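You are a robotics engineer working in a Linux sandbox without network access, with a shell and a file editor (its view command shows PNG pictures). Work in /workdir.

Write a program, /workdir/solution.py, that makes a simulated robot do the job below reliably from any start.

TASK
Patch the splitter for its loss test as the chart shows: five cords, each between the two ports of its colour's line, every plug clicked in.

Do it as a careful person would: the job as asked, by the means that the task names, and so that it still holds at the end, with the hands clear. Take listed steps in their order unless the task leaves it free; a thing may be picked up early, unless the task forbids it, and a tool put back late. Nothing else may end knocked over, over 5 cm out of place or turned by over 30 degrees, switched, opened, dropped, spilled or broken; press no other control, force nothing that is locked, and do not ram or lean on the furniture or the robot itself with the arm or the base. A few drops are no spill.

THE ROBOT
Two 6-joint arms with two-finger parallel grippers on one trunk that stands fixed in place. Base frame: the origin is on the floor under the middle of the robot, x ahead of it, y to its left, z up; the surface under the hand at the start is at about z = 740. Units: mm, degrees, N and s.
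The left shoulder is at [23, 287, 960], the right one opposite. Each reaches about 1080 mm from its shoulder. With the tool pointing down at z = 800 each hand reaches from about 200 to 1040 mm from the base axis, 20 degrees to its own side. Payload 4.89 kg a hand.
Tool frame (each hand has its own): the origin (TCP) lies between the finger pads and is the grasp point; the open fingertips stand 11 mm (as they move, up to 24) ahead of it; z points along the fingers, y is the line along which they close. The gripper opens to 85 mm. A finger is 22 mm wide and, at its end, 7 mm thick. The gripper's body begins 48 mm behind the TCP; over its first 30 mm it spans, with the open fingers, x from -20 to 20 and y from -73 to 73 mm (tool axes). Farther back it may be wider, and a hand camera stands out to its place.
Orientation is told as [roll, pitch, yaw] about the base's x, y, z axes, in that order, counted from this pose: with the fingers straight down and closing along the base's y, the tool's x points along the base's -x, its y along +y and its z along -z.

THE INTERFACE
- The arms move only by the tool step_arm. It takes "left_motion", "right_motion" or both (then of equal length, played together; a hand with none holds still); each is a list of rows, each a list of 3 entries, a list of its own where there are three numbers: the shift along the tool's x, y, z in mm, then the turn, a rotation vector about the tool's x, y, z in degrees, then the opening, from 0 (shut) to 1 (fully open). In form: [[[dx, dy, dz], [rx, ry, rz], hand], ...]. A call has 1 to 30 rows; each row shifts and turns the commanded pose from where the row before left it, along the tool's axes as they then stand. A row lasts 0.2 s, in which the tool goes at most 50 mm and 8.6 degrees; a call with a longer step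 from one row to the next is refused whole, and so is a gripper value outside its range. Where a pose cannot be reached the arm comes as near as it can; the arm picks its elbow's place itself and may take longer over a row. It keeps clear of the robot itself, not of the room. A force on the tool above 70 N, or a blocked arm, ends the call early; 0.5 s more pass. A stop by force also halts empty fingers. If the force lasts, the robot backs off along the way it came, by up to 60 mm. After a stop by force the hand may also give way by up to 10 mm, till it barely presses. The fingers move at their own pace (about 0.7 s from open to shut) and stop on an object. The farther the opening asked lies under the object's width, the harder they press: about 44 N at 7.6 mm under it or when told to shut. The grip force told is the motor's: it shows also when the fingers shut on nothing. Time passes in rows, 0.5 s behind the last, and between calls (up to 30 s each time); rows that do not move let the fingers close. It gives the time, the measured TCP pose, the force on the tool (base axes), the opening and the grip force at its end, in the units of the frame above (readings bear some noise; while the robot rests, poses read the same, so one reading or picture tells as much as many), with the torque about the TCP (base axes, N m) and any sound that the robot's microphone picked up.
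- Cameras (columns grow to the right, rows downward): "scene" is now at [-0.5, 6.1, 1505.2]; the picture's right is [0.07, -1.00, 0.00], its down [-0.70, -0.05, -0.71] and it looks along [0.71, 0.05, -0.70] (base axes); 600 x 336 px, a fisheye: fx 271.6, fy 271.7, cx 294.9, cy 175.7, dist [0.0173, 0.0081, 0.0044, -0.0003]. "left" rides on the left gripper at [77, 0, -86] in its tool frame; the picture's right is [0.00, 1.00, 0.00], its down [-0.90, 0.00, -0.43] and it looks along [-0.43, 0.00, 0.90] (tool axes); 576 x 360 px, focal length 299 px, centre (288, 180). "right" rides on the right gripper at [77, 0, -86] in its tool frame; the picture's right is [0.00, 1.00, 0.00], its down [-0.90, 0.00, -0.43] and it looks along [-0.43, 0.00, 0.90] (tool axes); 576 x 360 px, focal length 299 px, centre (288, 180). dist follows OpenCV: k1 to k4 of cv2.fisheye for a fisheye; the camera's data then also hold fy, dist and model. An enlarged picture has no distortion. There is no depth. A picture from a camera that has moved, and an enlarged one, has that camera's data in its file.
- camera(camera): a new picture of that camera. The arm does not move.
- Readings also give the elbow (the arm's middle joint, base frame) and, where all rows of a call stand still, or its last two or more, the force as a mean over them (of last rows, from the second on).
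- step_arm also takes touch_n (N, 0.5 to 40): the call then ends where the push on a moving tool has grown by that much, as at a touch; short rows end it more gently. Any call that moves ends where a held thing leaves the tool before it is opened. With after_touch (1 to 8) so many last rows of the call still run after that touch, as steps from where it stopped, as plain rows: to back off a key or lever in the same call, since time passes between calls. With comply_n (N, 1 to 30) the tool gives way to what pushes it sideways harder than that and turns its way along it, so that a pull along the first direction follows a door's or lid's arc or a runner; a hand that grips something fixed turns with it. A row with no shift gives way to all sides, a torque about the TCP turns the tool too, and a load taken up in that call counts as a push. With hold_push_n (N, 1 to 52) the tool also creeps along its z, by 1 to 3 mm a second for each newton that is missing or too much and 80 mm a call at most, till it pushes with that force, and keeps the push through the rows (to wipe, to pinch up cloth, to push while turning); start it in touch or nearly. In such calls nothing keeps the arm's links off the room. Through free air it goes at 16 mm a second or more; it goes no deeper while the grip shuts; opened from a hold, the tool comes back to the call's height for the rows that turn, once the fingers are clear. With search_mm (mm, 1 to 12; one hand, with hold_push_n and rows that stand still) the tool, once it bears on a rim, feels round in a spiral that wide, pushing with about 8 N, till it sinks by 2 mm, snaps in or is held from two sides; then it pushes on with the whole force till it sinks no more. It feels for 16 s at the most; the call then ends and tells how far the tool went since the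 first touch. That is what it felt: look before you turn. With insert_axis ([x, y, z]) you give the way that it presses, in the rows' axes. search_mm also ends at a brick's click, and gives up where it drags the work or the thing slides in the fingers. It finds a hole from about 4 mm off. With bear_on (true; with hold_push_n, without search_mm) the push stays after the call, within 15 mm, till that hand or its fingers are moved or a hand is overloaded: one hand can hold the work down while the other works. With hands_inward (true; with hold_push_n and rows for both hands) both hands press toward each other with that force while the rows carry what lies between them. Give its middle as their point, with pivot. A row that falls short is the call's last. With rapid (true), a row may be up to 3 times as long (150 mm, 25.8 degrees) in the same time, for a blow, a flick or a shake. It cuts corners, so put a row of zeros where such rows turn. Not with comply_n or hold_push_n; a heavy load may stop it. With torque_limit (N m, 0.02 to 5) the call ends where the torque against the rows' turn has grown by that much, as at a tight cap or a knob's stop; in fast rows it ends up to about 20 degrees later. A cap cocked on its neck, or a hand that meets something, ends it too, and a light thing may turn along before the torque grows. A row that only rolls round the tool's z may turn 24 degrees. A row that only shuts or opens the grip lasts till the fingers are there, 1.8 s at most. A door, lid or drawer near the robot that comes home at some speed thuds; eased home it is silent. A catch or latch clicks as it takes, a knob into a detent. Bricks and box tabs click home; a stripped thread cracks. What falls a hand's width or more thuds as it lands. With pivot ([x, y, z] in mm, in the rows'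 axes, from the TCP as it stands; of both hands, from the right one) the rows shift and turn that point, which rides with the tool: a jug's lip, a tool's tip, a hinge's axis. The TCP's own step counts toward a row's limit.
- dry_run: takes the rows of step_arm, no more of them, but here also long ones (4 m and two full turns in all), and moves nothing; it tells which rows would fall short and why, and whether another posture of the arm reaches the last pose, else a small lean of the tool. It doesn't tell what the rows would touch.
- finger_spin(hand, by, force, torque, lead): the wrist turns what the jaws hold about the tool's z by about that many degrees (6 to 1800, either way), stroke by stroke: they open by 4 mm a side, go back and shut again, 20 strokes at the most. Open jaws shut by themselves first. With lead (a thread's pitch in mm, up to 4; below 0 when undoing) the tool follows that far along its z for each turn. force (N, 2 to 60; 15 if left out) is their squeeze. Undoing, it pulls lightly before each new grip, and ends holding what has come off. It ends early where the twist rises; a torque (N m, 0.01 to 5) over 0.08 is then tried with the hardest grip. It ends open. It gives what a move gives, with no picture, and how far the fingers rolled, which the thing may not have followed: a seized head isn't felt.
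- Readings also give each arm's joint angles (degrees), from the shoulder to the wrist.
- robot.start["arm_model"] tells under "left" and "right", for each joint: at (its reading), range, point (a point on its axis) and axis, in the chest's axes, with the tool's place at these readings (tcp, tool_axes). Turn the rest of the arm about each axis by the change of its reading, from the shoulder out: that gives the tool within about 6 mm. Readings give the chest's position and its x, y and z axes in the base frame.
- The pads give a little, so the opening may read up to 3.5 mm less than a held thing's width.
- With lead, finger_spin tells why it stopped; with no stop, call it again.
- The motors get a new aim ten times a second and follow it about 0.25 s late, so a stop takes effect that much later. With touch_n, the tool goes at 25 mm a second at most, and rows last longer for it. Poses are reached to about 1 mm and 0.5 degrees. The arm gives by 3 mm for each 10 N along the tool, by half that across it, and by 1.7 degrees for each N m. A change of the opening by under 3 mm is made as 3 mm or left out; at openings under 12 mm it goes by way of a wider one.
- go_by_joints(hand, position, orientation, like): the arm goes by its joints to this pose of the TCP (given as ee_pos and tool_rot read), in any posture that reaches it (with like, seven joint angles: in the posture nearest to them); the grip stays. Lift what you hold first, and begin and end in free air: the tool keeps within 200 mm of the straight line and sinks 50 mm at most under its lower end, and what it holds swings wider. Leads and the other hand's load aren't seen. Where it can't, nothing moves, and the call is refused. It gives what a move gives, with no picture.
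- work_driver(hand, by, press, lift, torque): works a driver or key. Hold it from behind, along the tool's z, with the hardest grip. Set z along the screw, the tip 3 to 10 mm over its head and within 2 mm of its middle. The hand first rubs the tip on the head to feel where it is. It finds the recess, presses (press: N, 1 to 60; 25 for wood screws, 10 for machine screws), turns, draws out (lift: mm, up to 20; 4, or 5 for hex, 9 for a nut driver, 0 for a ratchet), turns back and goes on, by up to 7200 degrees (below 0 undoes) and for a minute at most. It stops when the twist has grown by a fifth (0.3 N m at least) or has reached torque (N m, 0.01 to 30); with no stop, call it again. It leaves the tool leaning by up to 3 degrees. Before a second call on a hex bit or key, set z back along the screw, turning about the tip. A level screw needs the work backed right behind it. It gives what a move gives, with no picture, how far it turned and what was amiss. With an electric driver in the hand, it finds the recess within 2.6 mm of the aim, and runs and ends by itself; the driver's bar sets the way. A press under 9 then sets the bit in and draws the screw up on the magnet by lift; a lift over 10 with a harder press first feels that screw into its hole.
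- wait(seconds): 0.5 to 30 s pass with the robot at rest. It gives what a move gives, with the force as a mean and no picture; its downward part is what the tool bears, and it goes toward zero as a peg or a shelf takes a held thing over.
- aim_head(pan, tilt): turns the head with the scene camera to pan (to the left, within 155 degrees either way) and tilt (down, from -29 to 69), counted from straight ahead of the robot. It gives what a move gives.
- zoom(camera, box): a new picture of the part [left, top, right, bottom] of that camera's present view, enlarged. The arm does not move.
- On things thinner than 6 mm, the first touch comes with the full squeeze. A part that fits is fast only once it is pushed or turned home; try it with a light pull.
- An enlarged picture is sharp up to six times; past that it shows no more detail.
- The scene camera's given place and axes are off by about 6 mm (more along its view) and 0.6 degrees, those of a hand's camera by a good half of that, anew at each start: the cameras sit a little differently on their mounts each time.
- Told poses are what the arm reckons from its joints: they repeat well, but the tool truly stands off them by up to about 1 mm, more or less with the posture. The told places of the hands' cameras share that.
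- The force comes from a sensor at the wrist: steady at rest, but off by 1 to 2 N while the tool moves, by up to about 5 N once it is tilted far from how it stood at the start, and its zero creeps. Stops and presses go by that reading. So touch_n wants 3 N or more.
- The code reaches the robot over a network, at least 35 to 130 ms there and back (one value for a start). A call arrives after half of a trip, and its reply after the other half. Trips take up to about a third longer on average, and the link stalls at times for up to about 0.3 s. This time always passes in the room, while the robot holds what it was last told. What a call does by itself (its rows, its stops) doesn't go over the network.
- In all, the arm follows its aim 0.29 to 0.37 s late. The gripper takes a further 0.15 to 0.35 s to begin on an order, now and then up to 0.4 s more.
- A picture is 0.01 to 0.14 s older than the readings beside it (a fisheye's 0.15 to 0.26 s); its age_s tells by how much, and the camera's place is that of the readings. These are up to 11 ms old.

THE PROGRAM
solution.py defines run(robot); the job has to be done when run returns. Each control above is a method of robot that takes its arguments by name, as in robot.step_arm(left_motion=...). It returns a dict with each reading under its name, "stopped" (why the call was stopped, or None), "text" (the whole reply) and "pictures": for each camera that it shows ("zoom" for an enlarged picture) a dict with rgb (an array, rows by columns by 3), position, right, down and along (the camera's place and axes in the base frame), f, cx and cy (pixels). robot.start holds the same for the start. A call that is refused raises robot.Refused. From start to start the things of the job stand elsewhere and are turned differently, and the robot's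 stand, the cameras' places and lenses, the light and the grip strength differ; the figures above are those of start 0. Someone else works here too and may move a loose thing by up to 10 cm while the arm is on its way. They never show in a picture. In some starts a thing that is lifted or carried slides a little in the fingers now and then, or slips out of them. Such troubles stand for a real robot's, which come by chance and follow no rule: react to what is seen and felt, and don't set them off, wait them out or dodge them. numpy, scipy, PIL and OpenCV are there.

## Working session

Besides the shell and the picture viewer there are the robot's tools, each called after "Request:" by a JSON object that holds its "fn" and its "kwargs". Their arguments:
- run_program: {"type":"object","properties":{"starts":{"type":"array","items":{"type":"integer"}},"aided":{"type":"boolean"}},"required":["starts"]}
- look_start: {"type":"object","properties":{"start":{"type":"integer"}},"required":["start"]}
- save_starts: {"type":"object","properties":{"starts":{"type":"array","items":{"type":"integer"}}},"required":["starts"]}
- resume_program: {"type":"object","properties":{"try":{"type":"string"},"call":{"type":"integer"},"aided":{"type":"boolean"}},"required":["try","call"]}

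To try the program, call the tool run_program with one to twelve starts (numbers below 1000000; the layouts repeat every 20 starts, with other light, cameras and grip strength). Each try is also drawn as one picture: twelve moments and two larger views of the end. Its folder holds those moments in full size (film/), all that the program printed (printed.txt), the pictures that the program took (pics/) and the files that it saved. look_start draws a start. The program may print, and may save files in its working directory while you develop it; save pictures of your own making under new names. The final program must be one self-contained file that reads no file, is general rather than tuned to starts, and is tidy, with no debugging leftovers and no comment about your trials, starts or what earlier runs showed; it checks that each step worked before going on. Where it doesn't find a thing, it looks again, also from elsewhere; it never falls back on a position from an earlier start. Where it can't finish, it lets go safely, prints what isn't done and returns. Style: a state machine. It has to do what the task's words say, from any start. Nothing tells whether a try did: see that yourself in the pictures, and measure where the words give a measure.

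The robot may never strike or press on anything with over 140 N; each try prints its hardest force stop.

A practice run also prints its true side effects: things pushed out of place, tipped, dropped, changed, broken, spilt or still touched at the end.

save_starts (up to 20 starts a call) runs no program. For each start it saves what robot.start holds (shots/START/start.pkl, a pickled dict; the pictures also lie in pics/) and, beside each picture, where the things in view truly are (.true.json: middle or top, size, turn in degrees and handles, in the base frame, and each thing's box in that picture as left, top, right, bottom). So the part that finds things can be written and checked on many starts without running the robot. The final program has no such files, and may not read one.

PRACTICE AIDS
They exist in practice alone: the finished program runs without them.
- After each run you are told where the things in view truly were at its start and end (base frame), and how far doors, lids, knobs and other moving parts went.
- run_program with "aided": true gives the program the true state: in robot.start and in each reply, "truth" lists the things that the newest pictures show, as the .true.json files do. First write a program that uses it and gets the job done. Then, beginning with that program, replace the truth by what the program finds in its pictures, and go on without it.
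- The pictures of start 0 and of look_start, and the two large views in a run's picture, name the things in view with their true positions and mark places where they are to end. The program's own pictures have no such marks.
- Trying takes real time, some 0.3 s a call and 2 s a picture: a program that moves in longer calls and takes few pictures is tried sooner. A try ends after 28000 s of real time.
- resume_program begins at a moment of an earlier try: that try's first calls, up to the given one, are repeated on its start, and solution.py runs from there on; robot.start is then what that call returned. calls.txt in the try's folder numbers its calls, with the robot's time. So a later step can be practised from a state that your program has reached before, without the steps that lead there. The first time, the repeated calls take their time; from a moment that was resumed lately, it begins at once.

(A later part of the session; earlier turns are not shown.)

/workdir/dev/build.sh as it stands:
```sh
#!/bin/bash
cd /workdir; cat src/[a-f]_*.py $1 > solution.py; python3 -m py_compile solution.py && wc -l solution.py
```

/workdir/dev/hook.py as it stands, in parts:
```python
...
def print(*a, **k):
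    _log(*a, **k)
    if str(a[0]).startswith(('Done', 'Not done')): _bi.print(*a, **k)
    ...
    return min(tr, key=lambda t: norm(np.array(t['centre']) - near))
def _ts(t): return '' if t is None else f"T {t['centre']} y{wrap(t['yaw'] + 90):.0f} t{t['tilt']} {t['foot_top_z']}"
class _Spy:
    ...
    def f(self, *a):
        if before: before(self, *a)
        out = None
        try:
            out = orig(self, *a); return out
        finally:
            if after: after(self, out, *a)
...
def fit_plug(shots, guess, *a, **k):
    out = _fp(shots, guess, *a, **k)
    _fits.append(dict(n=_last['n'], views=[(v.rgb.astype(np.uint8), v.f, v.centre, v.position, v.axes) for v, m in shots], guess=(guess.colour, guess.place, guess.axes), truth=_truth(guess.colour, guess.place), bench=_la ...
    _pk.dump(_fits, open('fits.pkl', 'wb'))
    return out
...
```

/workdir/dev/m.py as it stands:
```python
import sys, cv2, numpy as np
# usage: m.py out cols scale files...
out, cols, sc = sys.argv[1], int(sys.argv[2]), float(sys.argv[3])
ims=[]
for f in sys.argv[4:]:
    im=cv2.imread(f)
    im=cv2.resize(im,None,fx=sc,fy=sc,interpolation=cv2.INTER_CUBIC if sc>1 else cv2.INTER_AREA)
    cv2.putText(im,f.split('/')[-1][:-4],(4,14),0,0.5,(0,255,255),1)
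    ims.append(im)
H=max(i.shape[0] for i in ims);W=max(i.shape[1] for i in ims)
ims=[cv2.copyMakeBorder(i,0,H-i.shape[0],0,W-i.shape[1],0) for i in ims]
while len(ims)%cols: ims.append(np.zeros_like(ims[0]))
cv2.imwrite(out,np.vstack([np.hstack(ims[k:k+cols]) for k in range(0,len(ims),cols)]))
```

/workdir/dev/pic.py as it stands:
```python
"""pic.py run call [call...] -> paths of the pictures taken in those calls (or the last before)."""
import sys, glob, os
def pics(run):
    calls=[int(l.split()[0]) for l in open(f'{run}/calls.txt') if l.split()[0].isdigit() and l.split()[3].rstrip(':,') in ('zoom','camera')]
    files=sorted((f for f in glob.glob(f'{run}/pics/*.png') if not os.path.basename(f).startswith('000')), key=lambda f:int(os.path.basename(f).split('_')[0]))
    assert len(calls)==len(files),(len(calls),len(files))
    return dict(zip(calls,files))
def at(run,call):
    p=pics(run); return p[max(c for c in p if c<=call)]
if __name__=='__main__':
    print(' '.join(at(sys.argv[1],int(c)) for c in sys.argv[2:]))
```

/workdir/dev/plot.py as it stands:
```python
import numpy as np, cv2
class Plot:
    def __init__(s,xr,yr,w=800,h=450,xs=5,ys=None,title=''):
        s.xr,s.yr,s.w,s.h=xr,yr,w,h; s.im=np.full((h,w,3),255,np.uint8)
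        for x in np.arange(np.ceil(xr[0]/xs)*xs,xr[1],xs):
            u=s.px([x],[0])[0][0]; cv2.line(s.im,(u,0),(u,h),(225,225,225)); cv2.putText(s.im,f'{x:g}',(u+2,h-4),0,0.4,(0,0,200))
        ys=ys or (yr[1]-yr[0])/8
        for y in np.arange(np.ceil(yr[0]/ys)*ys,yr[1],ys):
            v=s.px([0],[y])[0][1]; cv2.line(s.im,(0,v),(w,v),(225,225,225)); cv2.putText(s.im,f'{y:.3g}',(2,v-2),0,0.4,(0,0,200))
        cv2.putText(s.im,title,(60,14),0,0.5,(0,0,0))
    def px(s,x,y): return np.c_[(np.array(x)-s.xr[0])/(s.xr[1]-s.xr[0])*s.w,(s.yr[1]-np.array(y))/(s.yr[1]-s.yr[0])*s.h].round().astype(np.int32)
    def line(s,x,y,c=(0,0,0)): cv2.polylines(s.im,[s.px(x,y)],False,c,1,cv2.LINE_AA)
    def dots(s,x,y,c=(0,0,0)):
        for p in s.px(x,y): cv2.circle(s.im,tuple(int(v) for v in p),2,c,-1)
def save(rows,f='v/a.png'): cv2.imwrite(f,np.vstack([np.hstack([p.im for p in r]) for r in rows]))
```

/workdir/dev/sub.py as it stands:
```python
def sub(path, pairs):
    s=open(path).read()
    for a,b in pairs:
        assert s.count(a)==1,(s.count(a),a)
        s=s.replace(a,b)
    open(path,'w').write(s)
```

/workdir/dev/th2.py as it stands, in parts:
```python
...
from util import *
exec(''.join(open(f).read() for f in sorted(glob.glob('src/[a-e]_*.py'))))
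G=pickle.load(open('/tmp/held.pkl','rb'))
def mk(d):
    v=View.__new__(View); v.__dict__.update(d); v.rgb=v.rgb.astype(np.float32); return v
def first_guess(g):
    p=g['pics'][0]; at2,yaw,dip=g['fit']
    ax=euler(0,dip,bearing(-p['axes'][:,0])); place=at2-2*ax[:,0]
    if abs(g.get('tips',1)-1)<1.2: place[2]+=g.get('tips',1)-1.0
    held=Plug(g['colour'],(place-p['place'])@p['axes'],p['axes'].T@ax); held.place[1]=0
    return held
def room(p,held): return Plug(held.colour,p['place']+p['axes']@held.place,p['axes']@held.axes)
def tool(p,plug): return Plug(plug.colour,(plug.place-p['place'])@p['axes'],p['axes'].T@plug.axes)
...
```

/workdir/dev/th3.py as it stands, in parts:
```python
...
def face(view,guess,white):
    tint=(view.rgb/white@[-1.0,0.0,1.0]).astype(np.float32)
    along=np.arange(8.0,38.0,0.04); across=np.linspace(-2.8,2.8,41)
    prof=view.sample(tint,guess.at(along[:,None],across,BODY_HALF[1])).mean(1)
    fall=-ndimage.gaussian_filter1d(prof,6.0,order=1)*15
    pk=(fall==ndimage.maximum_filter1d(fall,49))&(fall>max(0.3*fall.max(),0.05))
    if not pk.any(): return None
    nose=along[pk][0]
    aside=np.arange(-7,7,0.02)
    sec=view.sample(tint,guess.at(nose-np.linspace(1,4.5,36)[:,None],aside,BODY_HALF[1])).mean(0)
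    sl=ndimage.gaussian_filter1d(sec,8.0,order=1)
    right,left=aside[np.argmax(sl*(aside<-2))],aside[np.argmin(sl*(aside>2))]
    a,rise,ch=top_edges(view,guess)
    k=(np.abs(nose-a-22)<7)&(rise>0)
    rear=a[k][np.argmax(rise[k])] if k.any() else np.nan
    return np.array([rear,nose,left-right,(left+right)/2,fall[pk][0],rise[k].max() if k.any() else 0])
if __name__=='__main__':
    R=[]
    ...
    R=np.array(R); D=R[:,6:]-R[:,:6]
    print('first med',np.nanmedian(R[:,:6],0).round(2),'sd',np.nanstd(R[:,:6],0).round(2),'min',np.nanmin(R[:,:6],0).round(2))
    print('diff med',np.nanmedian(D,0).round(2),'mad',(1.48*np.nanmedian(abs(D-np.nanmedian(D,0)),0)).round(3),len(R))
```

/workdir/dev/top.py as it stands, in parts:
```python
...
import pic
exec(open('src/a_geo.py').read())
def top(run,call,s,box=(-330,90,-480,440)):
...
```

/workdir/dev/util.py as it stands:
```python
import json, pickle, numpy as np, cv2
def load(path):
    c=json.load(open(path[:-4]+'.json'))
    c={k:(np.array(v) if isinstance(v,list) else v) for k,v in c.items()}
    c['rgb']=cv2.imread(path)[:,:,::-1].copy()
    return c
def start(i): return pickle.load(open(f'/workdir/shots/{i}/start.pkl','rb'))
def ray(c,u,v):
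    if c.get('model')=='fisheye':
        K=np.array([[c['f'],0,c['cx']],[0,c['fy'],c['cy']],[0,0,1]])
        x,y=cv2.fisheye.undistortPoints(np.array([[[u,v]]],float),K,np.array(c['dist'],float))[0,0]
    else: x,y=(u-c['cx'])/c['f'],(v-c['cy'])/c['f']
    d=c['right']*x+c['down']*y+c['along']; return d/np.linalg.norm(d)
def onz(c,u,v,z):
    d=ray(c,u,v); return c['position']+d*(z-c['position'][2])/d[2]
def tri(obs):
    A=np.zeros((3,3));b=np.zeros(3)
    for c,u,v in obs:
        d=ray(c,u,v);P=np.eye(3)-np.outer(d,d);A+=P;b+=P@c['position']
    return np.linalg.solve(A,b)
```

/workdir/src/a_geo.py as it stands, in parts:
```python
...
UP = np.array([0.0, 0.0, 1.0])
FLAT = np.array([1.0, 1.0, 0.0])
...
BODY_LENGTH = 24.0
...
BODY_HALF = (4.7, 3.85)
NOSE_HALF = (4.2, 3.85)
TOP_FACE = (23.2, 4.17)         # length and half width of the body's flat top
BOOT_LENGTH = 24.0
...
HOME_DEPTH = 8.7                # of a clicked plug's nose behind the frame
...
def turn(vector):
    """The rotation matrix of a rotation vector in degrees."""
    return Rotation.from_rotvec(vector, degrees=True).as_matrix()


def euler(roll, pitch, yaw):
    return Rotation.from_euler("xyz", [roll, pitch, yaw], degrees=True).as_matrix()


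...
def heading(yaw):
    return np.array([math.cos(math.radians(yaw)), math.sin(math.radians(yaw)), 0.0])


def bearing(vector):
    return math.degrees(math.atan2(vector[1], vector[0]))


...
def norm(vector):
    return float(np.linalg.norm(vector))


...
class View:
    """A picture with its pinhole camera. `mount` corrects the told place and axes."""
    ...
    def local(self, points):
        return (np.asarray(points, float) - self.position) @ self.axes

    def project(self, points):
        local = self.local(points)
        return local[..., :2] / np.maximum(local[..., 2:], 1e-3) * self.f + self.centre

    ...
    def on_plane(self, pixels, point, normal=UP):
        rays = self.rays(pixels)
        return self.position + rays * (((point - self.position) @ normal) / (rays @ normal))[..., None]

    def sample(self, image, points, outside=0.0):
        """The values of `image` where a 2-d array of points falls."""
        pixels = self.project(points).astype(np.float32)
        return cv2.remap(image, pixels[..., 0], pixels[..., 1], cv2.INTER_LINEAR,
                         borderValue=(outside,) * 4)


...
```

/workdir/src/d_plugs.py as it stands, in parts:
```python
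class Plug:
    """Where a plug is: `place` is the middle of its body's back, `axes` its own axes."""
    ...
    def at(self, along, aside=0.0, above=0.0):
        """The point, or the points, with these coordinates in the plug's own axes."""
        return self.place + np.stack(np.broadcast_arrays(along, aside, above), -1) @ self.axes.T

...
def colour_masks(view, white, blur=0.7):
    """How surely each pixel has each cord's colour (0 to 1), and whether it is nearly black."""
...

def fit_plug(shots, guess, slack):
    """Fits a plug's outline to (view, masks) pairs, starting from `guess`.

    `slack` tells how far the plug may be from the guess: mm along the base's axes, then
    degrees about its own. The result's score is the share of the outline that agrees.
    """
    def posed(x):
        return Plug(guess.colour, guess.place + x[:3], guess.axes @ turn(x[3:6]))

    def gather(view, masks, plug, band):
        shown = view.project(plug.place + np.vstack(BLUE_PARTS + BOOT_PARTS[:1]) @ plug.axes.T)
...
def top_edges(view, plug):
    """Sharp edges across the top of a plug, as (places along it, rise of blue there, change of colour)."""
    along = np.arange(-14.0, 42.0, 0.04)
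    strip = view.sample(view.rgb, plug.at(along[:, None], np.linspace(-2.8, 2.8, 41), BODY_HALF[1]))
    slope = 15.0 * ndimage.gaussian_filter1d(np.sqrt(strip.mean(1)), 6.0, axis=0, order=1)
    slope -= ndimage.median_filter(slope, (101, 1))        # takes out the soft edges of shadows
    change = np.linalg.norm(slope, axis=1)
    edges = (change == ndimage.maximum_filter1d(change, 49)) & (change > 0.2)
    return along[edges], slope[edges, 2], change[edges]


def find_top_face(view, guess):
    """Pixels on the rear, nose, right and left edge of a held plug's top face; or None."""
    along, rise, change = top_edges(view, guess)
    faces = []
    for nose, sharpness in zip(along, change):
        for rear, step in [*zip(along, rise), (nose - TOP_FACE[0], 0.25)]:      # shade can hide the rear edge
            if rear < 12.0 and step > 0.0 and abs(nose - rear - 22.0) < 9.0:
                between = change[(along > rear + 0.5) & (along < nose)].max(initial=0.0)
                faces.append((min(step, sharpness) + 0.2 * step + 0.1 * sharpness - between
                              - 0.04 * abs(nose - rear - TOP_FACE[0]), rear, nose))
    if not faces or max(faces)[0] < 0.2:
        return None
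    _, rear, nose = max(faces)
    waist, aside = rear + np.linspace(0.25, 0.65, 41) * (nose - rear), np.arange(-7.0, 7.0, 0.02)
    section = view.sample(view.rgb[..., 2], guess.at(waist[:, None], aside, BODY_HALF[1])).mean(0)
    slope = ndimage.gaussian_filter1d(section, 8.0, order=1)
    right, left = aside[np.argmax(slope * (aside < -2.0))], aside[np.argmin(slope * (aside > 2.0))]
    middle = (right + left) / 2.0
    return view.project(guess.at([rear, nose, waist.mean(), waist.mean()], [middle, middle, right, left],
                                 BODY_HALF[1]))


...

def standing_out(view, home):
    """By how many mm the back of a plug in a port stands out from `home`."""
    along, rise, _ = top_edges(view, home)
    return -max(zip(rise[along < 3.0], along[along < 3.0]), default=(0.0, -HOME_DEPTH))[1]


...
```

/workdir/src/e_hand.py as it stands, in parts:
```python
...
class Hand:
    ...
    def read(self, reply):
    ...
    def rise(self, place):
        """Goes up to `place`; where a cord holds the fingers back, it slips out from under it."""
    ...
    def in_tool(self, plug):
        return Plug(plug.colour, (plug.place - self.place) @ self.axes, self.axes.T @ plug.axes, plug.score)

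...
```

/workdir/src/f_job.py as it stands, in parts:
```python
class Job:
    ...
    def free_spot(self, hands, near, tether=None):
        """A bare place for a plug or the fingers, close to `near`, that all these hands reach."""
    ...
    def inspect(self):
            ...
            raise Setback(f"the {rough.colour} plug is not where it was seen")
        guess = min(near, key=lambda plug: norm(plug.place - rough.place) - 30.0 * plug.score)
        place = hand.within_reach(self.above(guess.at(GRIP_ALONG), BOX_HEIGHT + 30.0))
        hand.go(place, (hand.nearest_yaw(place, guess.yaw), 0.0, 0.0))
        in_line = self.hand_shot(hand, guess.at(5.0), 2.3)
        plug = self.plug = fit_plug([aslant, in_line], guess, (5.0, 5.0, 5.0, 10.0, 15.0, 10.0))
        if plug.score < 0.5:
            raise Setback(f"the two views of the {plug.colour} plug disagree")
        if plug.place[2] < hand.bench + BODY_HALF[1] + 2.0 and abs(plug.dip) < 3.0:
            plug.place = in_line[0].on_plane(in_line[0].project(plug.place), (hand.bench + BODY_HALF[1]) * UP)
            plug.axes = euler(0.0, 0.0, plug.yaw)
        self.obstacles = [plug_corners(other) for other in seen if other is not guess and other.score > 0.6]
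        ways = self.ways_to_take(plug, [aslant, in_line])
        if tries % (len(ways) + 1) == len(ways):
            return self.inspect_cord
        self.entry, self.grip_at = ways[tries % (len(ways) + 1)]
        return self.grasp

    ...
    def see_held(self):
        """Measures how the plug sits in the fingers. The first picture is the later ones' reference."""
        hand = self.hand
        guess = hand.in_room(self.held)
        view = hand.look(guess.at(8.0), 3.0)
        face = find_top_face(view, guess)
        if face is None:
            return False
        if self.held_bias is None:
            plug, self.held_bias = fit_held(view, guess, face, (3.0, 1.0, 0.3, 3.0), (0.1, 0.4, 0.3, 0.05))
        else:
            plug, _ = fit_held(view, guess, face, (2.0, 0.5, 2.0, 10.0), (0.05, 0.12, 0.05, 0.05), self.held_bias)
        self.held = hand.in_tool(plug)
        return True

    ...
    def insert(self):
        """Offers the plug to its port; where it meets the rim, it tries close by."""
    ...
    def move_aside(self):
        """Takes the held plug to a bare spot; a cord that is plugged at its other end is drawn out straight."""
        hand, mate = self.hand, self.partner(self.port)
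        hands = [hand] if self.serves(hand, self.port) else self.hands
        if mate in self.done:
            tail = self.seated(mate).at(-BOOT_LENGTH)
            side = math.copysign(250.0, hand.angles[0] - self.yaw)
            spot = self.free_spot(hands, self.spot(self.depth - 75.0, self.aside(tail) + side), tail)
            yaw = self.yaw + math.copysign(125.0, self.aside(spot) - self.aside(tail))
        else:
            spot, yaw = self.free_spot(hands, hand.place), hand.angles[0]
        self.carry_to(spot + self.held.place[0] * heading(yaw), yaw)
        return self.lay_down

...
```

```bash
cd /workdir && cat > dev/tfit.py <<'EOF'
import sys,glob,re,pickle,os; sys.path.insert(0,'dev')
from util import *
src=''.join(open(f).read() for f in sorted(glob.glob('src/[a-e]_*.py')))
src=src.replace("def fit_plug(shots, guess, slack):","def fit_plug(shots, guess, slack, rest=None):").replace("""        return Plug(guess.colour, guess.place + x[:3], guess.axes @ turn(x[3:6]))

    def gather""","""        plug = Plug(guess.colour, guess.place + x[:3], guess.axes @ turn(x[3:6]))
        if rest is not None:
            plug.place[2] += rest - plug.at([0.0, BODY_LENGTH])[:, 2].min()
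        return plug

    def gather""")
exec(src)
from multiprocessing import Pool
def bench_colour(view,ports,bench,white):
    yaw=bearing(ports[1]-ports[-1])-90; a,s=np.mgrid[5:280:4,-400:400:4]
    pts=ports.mean(0)*FLAT+bench*UP-np.multiply.outer(a,heading(yaw))+np.multiply.outer(s,heading(yaw+90))
    c=view.sample(view.rgb,pts,-1e4).reshape(-1,3); c=c[c.min(1)>=0]
    if len(c)<40: return white
    l=c.sum(1); return np.median(c[l>=np.percentile(l,55)],0)
def one(f):
    shots=[]
    for rgb,ff,c,p,ax in f['views']:
        v=View.__new__(View); v.rgb=rgb.astype(np.float32); v.f,v.centre,v.position,v.axes=ff,c,p,ax
        shots.append((v,colour_masks(v,bench_colour(v,f['ports'],f['bench'],f['white']))))
    g=Plug(*f['guess']); rest=f['bench']+BODY_HALF[1]
    a=fit_plug(shots,g,(5,5,5,10,15,10)); b=fit_plug(shots,g,(5,5,5,10,15,10),rest)
    t=f['truth']
    return (90-t['tilt'],t['foot_top_z'][0]-740,a.dip,a.at([0.0,BODY_LENGTH])[:,2].min()-rest,a.score,b.dip,b.score)
if __name__=='__main__':
    F=[f for r in glob.glob('runs/022_*/fits.pkl') for f in pickle.load(open(r,'rb')) if f['truth']]
    with Pool(os.cpu_count()) as P: R=np.array(P.map(one,F))
    np.save('/tmp/R.npy',R); print(len(R),os.cpu_count())
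EOF
export OMP_NUM_THREADS=1; time python3 dev/tfit.py && python3 - <<'EOF'
import numpy as np
R=np.load('/tmp/R.npy'); R=R[np.argsort(R[:,0])]
for name,k in (('flat',abs(R[:,0])<1),('dip',R[:,0]>=1),('up',R[:,0]<=-1)):
    k=k&(R[:,1]<=0); r=R[k]
    print(name,len(r),'free err %.1f±%.1f max %.1f'%((r[:,2]-r[:,0]).mean(),(r[:,2]-r[:,0]).std(),abs(r[:,2]-r[:,0]).max()),'low %.1f±%.1f max %.1f'%(r[:,3].mean(),r[:,3].std(),r[:,3].max()),'rest err %.1f±%.1f max %.1f'%((r[:,5]-r[:,0]).mean(),(r[:,5]-r[:,0]).std(),abs(r[:,5]-r[:,0]).max()),'dscore %.3f'%(r[:,6]-r[:,4]).mean())
print(R[R[:,1]>0].round(2))
EOF
```

```text
119 2
flat 79 free err -1.2±0.9 max 3.6 low 0.2±0.8 max 2.9 rest err -0.9±1.3 max 3.8 dscore -0.011
dip 34 free err -0.4±1.2 max 3.0 low -0.1±1.0 max 1.5 rest err -0.6±1.1 max 4.4 dscore -0.009
up 6 free err -1.4±1.1 max 3.5 low 1.1±0.6 max 2.0 rest err -0.7±2.2 max 3.6 dscore -0.024
[]
real	1m1.093s
user	1m56.051s
sys	0m0.418s
```

```bash
cd /workdir && cat > /tmp/t.py <<'EOF'
import sys; sys.path.insert(0,'dev')
from th2 import *
import th3
src=open('dev/th3.py').read().split("if __name__")[0]
for gam in (1.0,1.6,2.2):
    exec(src.replace("view.rgb/white@","(view.rgb/white)**gam@").replace(",0.05))",",0.005))"))
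    R=[]
    for g in G:
        if len(g['pics'])<2: continue
        held=first_guess(g)
        F=[face(mk(p['view']),room(p,held),g['white']) for p in g['pics'][:2]]
        if all(f is not None for f in F): R.append(np.r_[F[0],F[1]])
    R=np.array(R); D=R[:,6:]-R[:,:6]
    print(gam,'first med',np.nanmedian(R[:,:4],0).round(2),'diff med',np.nanmedian(D,0)[:4].round(2),'mad',(1.48*np.nanmedian(abs(D-np.nanmedian(D,0)),0))[:4].round(3),'max',np.nanmax(abs(D),0)[:4].round(2),len(R), 'minfall',R[:,4].min().round(3))
EOF
python3 /tmp/t.py
```

```text
1.0 first med [ 0.36 23.76  8.4   0.13] diff med [0.   0.12 0.18 0.01] mad [0.059 0.059 0.089 0.104] max [5.6 0.8 0.8 0.3] 177 minfall 0.24
1.6 first med [ 0.36 23.84  8.44  0.14] diff med [0.   0.04 0.06 0.02] mad [0.059 0.059 0.059 0.104] max [1.68 0.72 0.22 0.23] 177 minfall 0.258
2.2 first med [ 0.36 23.88  8.48  0.13] diff med [ 0.   -0.04 -0.02  0.02] mad [0.059 0.059 0.089 0.089] max [1.68 0.84 0.34 0.25] 177 minfall 0.186
```

```bash
cd /workdir && grep -ho "out [a-z]* [-0-9.]*;" runs/022_*/log.txt | awk '{print $3}' | tr -d ';' | sort -n | tr '\n' ' '; echo; grep -h "press .* False\|PRESS\|Setback" runs/022_*/log.txt | cut -c1-190
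```

```text
-0.8 -0.8 -0.8 -0.8 -0.8 -0.8 -0.8 -0.7 -0.7 -0.7 -0.7 -0.6 -0.6 -0.6 -0.6 -0.6 -0.6 -0.6 -0.5 -0.5 -0.5 -0.5 -0.5 -0.5 -0.5 -0.4 -0.4 -0.3 -0.3 -0.3 -0.3 -0.3 -0.3 -0.3 -0.2 -0.2 -0.2 -0.2 -0.2 -0.1 -0.1 -0.1 -0.1 -0.0 -0.0 0.0 0.0 0.0 0.0 0.1 0.1 0.1 0.1 0.1 0.1 0.2 0.2 0.2 0.2 0.2 0.2 0.3 0.3 0.4 0.5 0.6 0.7 0.7 1.3 1.5 4.4 6.5 8.3 13.6 
  press 247 False -0.8/1 -0.9/7 -0.8/13 -0.8/18 -0.4/2 off [-0.1, 1.3] F [-2.0, -3.0, 1.0]
  press 431 False -0.9/1 -0.9/7 -0.9/13 -0.8/19 -0.8/4 off [0.5, -0.5] F [-3.0, -1.0, -0.0]
  press 165 False -1.1/0 -1.1/6 -1.1/12 -1.0/19 -1.0/3 off [-0.1, -0.9] F [-3.0, -0.0, 0.0]
  press 173 False -0.9/-0 -0.8/6 -0.9/12 -0.5/18 -0.4/2 off [0.7, 1.6] F [-3.0, -0.0, -1.0]
  press 193 False -0.6/-0 0.3/4 0.9/6 1.4/13 2.1/19 2.5/22 3.6/26 4.4/29 5.3/32 6.9/33 7.8/36 8.8/40 10.8/41 12.2/42 12.1/4 off [0.0, -6.5] F [-4.0, 0.0, -7.0]
 out bro 13.6;Setback: the brown plug does not go into port D
  press 607 False -1.0/-1 0.1/5 1.0/8 1.2/12 2.1/15 2.6/21 3.2/24 4.4/26 5.4/28 6.6/32 7.6/34 9.6/36 11.1/50 11.2/-6 off [0.5, -2.3] F [6.0, -5.0, -7.0]
 out yel 8.3;Setback: the yellow plug does not go into port LASER
  press 655 False 0.0/-2 0.4/5 1.0/7 2.1/12 2.7/15 3.0/19 4.1/23 4.8/26 6.7/28 7.5/30 8.9/32 11.0/33 11.8/38 11.8/3 off [0.4, -1.9] F [-4.0, -2.0, -3.0]
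 out yel 6.5;Setback: the yellow plug does not go into port LASER
Setback: the fingers shut on nothing at the yellow plug
  press 184 False -0.4/0 0.8/3 2.2/6 2.8/9 3.1/12 4.1/17 4.7/21 5.4/25 6.9/26 8.0/28 9.6/29 10.5/34 11.7/36 11.9/8 off [-0.4, -2.6] F [-8.0, 4.0, -0.0]
 out bro 4.4;  PRESS AGAIN 185
  press 199 False 2.3/0 2.2/5 2.3/10 2.4/16 2.6/22 3.9/24 4.8/27 5.0/33 5.2/39 5.5/45 5.6/7 off [1.2, -0.4] F [-7.0, 8.0, 0.0]
Setback: the brown plug does not click into port 4
  press 387 False -2.5/0 -2.5/7 -2.4/13 -2.3/20 -2.4/4 off [-0.4, -0.3] F [-4.0, -0.0, 2.0]
```

```bash
cd /workdir && grep -h "press .* True" runs/022_start5[37]/log.txt | cut -c1-170; python3 dev/m.py v/a.png 3 1.0 $(python3 dev/pic.py runs/022_start53 194 608 656) $(python3 dev/pic.py runs/022_start57 165 185 199)
```

```text
  press 237 True 2.8/-1 2.7/2 3.2/7 4.2/12 5.1/16 5.5/19 6.2/24 9.2/22* 10.5/24 10.7/5 off [-0.8, -1.0] F [-5.0, -1.0, -4.0]
  press 274 True 1.5/-2 1.5/5 2.0/8 3.0/13 3.8/17 4.4/20 7.7/17* 8.9/18 9.0/26 9.0/2 off [-0.2, 0.0] F [-2.0, 2.0, -0.0]
  press 314 True -0.2/-1 0.5/2 1.7/6 2.5/10 3.6/14 4.1/17 7.8/13* 9.0/17 9.1/22 9.1/3 off [-0.3, 0.4] F [-3.0, 0.0, 0.0]
  press 347 True 2.3/-1 2.6/5 3.3/7 4.5/10 7.4/8* 8.6/9 8.7/14 8.7/5 off [-0.3, 0.9] F [-5.0, -1.0, 3.0]
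  press 417 True 3.3/-0 3.4/6 4.5/10 5.5/12 7.3/13 9.3/12* 10.1/19 10.2/25 10.2/2 off [0.0, -0.7] F [-2.0, 2.0, -2.0]
  press 453 True -0.5/-0 0.7/4 1.3/5 2.1/11 3.0/13 4.2/18 4.6/21 9.0/16* 9.1/21 9.2/2 off [-0.1, 0.1] F [-2.0, 2.0, -0.0]
  press 493 True -0.5/-1 1.9/1 2.6/5 3.7/8 4.8/12 6.7/12 8.9/12* 9.5/16 9.5/22 9.5/3 off [-0.4, -0.1] F [-2.0, 3.0, -4.0]
  press 530 True 0.4/-1 0.8/2 2.2/5 3.5/7 4.9/10 7.3/8* 9.4/11 9.4/16 9.3/3 off [-0.4, 0.0] F [-2.0, 0.0, -0.0]
  press 567 True -0.7/-0 -0.2/2 1.6/5 2.5/6 3.7/9 6.3/8 7.8/8* 8.5/11 8.6/17 8.5/5 off [-0.2, 0.9] F [-6.0, 0.0, 2.0]
  press 143 True 0.3/0 0.8/2 2.2/5 3.5/8 4.5/11 6.4/10 8.7/10* 9.4/14 9.5/19 9.5/3 off [-0.3, 0.2] F [-3.0, 0.0, 0.0]
  press 240 True 2.4/-0 2.3/3 3.4/9 4.1/12 5.0/15 7.3/15 9.6/15* 9.8/21 9.8/3 off [-0.0, 0.0] F [-3.0, -0.0, -1.0]
  press 279 True 4.6/-2 4.6/3 5.1/7 6.7/8 9.0/8* 10.2/11 10.3/18 10.2/2 off [-0.1, -0.8] F [-3.0, 0.0, -1.0]
  press 314 True 2.7/-1 2.4/3 3.0/8 4.2/10 4.9/13 8.6/11* 10.1/12 10.2/16 10.2/4 off [-0.1, -0.6] F [-4.0, 2.0, 1.0]
  press 357 True -0.0/-0 1.5/2 2.7/4 3.6/7 5.0/10 7.2/10 8.4/10* 9.7/14 9.8/20 9.8/4 off [-0.3, -0.8] F [-4.0, 0.0, 1.0]
  press 396 True -0.1/0 1.1/3 2.4/7 2.8/10 4.1/14 4.7/16 7.8/15 9.5/15* 10.0/21 10.0/3 off [-0.1, -0.3] F [-3.0, 3.0, 1.0]
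  press 439 True -0.5/-0 0.3/3 1.4/7 2.8/11 3.2/14 3.9/17 6.6/14 8.5/17* 8.6/22 8.6/3 off [-0.3, -0.2] F [-3.0, 1.0, 2.0]
  press 474 True 3.0/-1 3.1/5 3.9/8 4.5/11 7.3/12 8.7/12* 9.6/15 9.8/19 9.9/5 off [0.2, -0.2] F [-5.0, -1.0, -2.0]
  press 514 True -0.2/-0 0.2/3 1.9/4 2.9/7 3.7/10 4.8/14 7.8/12* 9.2/14 9.6/20 9.6/3 off [-0.4, -0.2] F [-3.0, -2.0, 1.0]
  press 549 True 2.6/-2 2.7/3 3.4/8 4.3/11 6.1/11 7.8/11* 9.0/14 9.4/20 9.4/2 off [-0.1, -0.4] F [-2.0, -0.0, 1.0]
```

View /workdir/v/a.png

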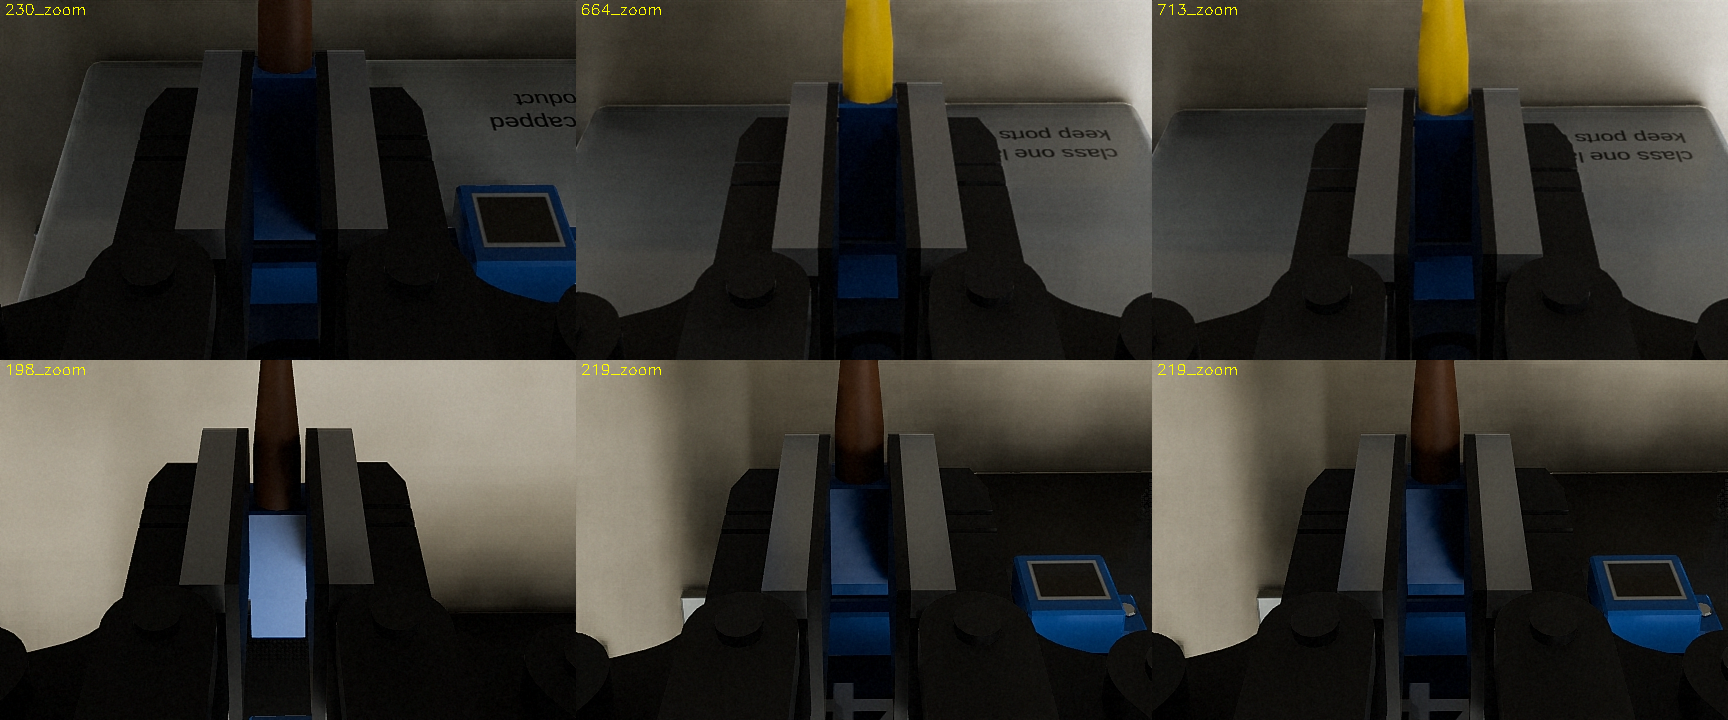

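```bash
cd /workdir && cat dev/sub.py && python3 - <<'EOF'
import sys; sys.path.insert(0,'dev')
from sub import sub
s=open('src/d_plugs.py').read()
a=s.index('def find_top_face'); b=s.index('def standing_out')
s=s[:a]+'''def find_top_face(view, guess, white):
    """Pixels on the rear and the nose edge of a held plug's top face, and on its nose's sides; or None."""
    tint = ((view.rgb / white) ** 2 @ [-1.0, 0.0, 1.0]).astype(np.float32)
    along, aside = np.arange(8.0, 38.0, 0.04), np.arange(-7.0, 7.0, 0.02)
    profile = view.sample(tint, guess.at(along[:, None], np.linspace(-2.8, 2.8, 41), BODY_HALF[1])).mean(1)
    fall = -15.0 * ndimage.gaussian_filter1d(profile, 6.0, order=1)
    ends = (fall == ndimage.maximum_filter1d(fall, 49)) & (fall > max(0.3 * fall.max(), 0.04))
    if not ends.any():
        return None
    nose = along[ends][0]
    section = view.sample(tint, guess.at(nose - np.linspace(1.0, 4.5, 36)[:, None], aside, BODY_HALF[1])).mean(0)
    slope = ndimage.gaussian_filter1d(section, 8.0, order=1)
    right, left = aside[np.argmax(slope * (aside < -2.0))], aside[np.argmin(slope * (aside > 2.0))]
    edges = [(rise, place) for place, rise in top_edges(view, guess) if abs(nose - place - 22.0) < 7.0]
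    _, rear = max(edges + [(0.6, nose - TOP_FACE[0])])          # shade can hide the rear edge
    middle = (right + left) / 2.0
    return view.project(guess.at([rear, nose, nose, nose], [middle, middle, right, left], BODY_HALF[1]))


def fit_held(view, guess, face, bias=None):
    """Shifts `guess` and tilts it about its nose till its top face shows at the pixels `face`.

    The face's place, length, width and middle are compared. Without `bias` the plug is still at the
    height at which it lay; with it, it may have slid about as far as its edges seem to have.
    Returns the plug and what is left over of the four measures: the bias for later pictures.
    """
    def posed(x):
        axes = guess.axes @ turn([0.0, x[3], 0.0])
        nose = guess.at(BODY_LENGTH) + euler(0.0, 0.0, guess.yaw) @ x[:3]
        return Plug(guess.colour, nose - BODY_LENGTH * axes[:, 0], axes)

    def measures(pixels):
        return np.array([pixels[1, 1], pixels[1, 1] - pixels[0, 1], pixels[2, 0] - pixels[3, 0],
                         pixels[2:, 0].mean()]) * view.local(guess.place)[2] / view.f

    def misfit(x):
        edges = posed(x).at(TOP_FACE[0] * np.array([0.0, 1.0, 1.0, 1.0]),
                            TOP_FACE[1] * np.array([0.0, 0.0, -1.0, 1.0]), BODY_HALF[1])
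        return measures(face) - measures(view.project(edges))

    if bias is None:
        bias, slack, noise = 0.0, (3.0, 2.0, 0.2, 1.5), (0.06, 0.35, 0.3, 0.05)
    else:
        slid = max(*(np.abs(misfit(np.zeros(4)) - bias)[:2] - (0.1, 0.6)), 0.0)
        slack, noise = np.array([0.2, 0.5, 0.2, 1.0]) + slid * np.array([1.5, 0.0, 1.5, 6.0]), (0.06, 0.3, 0.08, 0.05)
    x = least_squares(lambda x: np.concatenate([(misfit(x) - bias) / noise, x / slack]), np.zeros(4)).x
    return posed(x), misfit(x)


'''+s[b:]
open('src/d_plugs.py','w').write(s)
sub('src/d_plugs.py',[('''as (places along it, rise of blue there, change of colour)."""''','''as (place along it, rise of blue there)."""'''),
("return along[edges], slope[edges, 2], change[edges]","return list(zip(along[edges], slope[edges, 2]))"),
('''    along, rise, _ = top_edges(view, home)
    return -max(zip(rise[along < 3.0], along[along < 3.0]), default=(0.0, -HOME_DEPTH))[1]''',
'''    return -max([(rise, place) for place, rise in top_edges(view, home) if place < 3.0] + [(0.0, -HOME_DEPTH)])[1]''')])
sub('src/a_geo.py',[("TOP_FACE = (23.2, 4.17)         # length and half width of the body's flat top","TOP_FACE = (23.45, 4.22)        # the length of the body's flat top, and its half width at the nose")])
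sub('src/f_job.py',[('''        face = find_top_face(view, guess)
        if face is None:
            return False
        if self.held_bias is None:
            plug, self.held_bias = fit_held(view, guess, face, (3.0, 1.0, 0.3, 3.0), (0.1, 0.4, 0.3, 0.05))
        else:
            plug, _ = fit_held(view, guess, face, (2.0, 0.5, 2.0, 10.0), (0.05, 0.12, 0.05, 0.05), self.held_bias)
        self.held = hand.in_tool(plug)
''','''        face = find_top_face(view, guess, hand.white)
        if face is None:
            return False
        plug, left_over = fit_held(view, guess, face, self.held_bias)
        self.held = hand.in_tool(plug)
        if self.held_bias is None:
            self.held_bias = left_over
'''),
('''        if plug.place[2] < hand.bench + BODY_HALF[1] + 2.0 and abs(plug.dip) < 3.0:
            plug.place = in_line[0].on_plane(in_line[0].project(plug.place), (hand.bench + BODY_HALF[1]) * UP)
            plug.axes = euler(0.0, 0.0, plug.yaw)
''','''        if -4.0 < plug.dip < 2.0:
            plug.axes = euler(0.0, 0.0, plug.yaw)
        gap = plug.at([0.0, BODY_LENGTH])[:, 2].min() - BODY_HALF[1] - hand.bench
        if gap < 2.5:                   # less than a cord: it rests on the bench
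            plug.place = in_line[0].on_plane(in_line[0].project(plug.place), plug.place - gap * UP)
'''),
('''            side = math.copysign(250.0, hand.angles[0] - self.yaw)
            spot = self.free_spot(hands, self.spot(self.depth - 75.0, self.aside(tail) + side), tail)
''','''            spot = self.free_spot(hands, self.spot(self.depth - 75.0, self.aside(tail) + 250.0), tail)
''')])
EOF
cat > /tmp/t.py <<'EOF'
import sys; sys.path.insert(0,'dev')
from th2 import *
R=[];P=[]
for g in G:
    held=first_guess(g); bias=None; rows=[]
    for k,p in enumerate(g['pics']):
        v=mk(p['view']); gu=room(p,held); f=find_top_face(v,gu,g['white'])
        if f is None: print('none',g['run'],p['n']); break
        pl,lo=fit_held(v,gu,f,bias); bias=lo if bias is None else bias
        before=held; held=tool(p,pl)
        d=held.at(24.0)-before.at(24.0)
        if k: R.append(d)
        if p['Tt'] is not None and k<2: P.append((k,pl.dip-(90-p['Tt']),gu.dip-(90-p['Tt'])))
        if (k and norm(d)>0.7) or (not k and abs(d[0])>2.5): print(g['run'][5:],k,p['n'],d.round(1),'dip',round(pl.dip,1),p['Tt'],p['npress'])
R=np.array(R);P=np.array(P); print(R.mean(0).round(2),R.std(0).round(2))
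for k in (0,1): print(k,P[P[:,0]==k,1:].mean(0).round(2),P[P[:,0]==k,1:].std(0).round(2),abs(P[P[:,0]==k,1:]).max(0).round(1))
EOF
python3 /tmp/t.py
```

```text
def sub(path, pairs):
    s=open(path).read()
    for a,b in pairs:
        assert s.count(a)==1,(s.count(a),a)
        s=s.replace(a,b)
    open(path,'w').write(s)
016_start43 0 228 [-4.6  0.6 -0. ] dip -1.4 92.0 0
016_start45 0 101 [ 3.2  0.5 -0.1] dip -0.8 90.0 0
016_start46 0 405 [-2.5  1.  -0. ] dip 3.9 85.0 0
016_start51 1 407 [-0.  -0.   0.9] dip 0.0 91.0 0
022_start53 1 224 [-0.3 -0.1  0.7] dip 2.5 87.0 0
022_start53 0 734 [5.5 1.3 0. ] dip 7.7 80.0 0
022_start59 0 379 [-3.1 -0.9  0.2] dip 7.5 82.0 0
[0.01 0.03 0.03] [0.06 0.09 0.13]
0 [-0.38 -0.36] [0.8  1.29] [3.5 6. ]
1 [-0.  -0.2] [0.61 0.96] [2.  3.8]
```

```bash
cd /workdir && dev/build.sh dev/hook.py
```

```text
1691 solution.py
```

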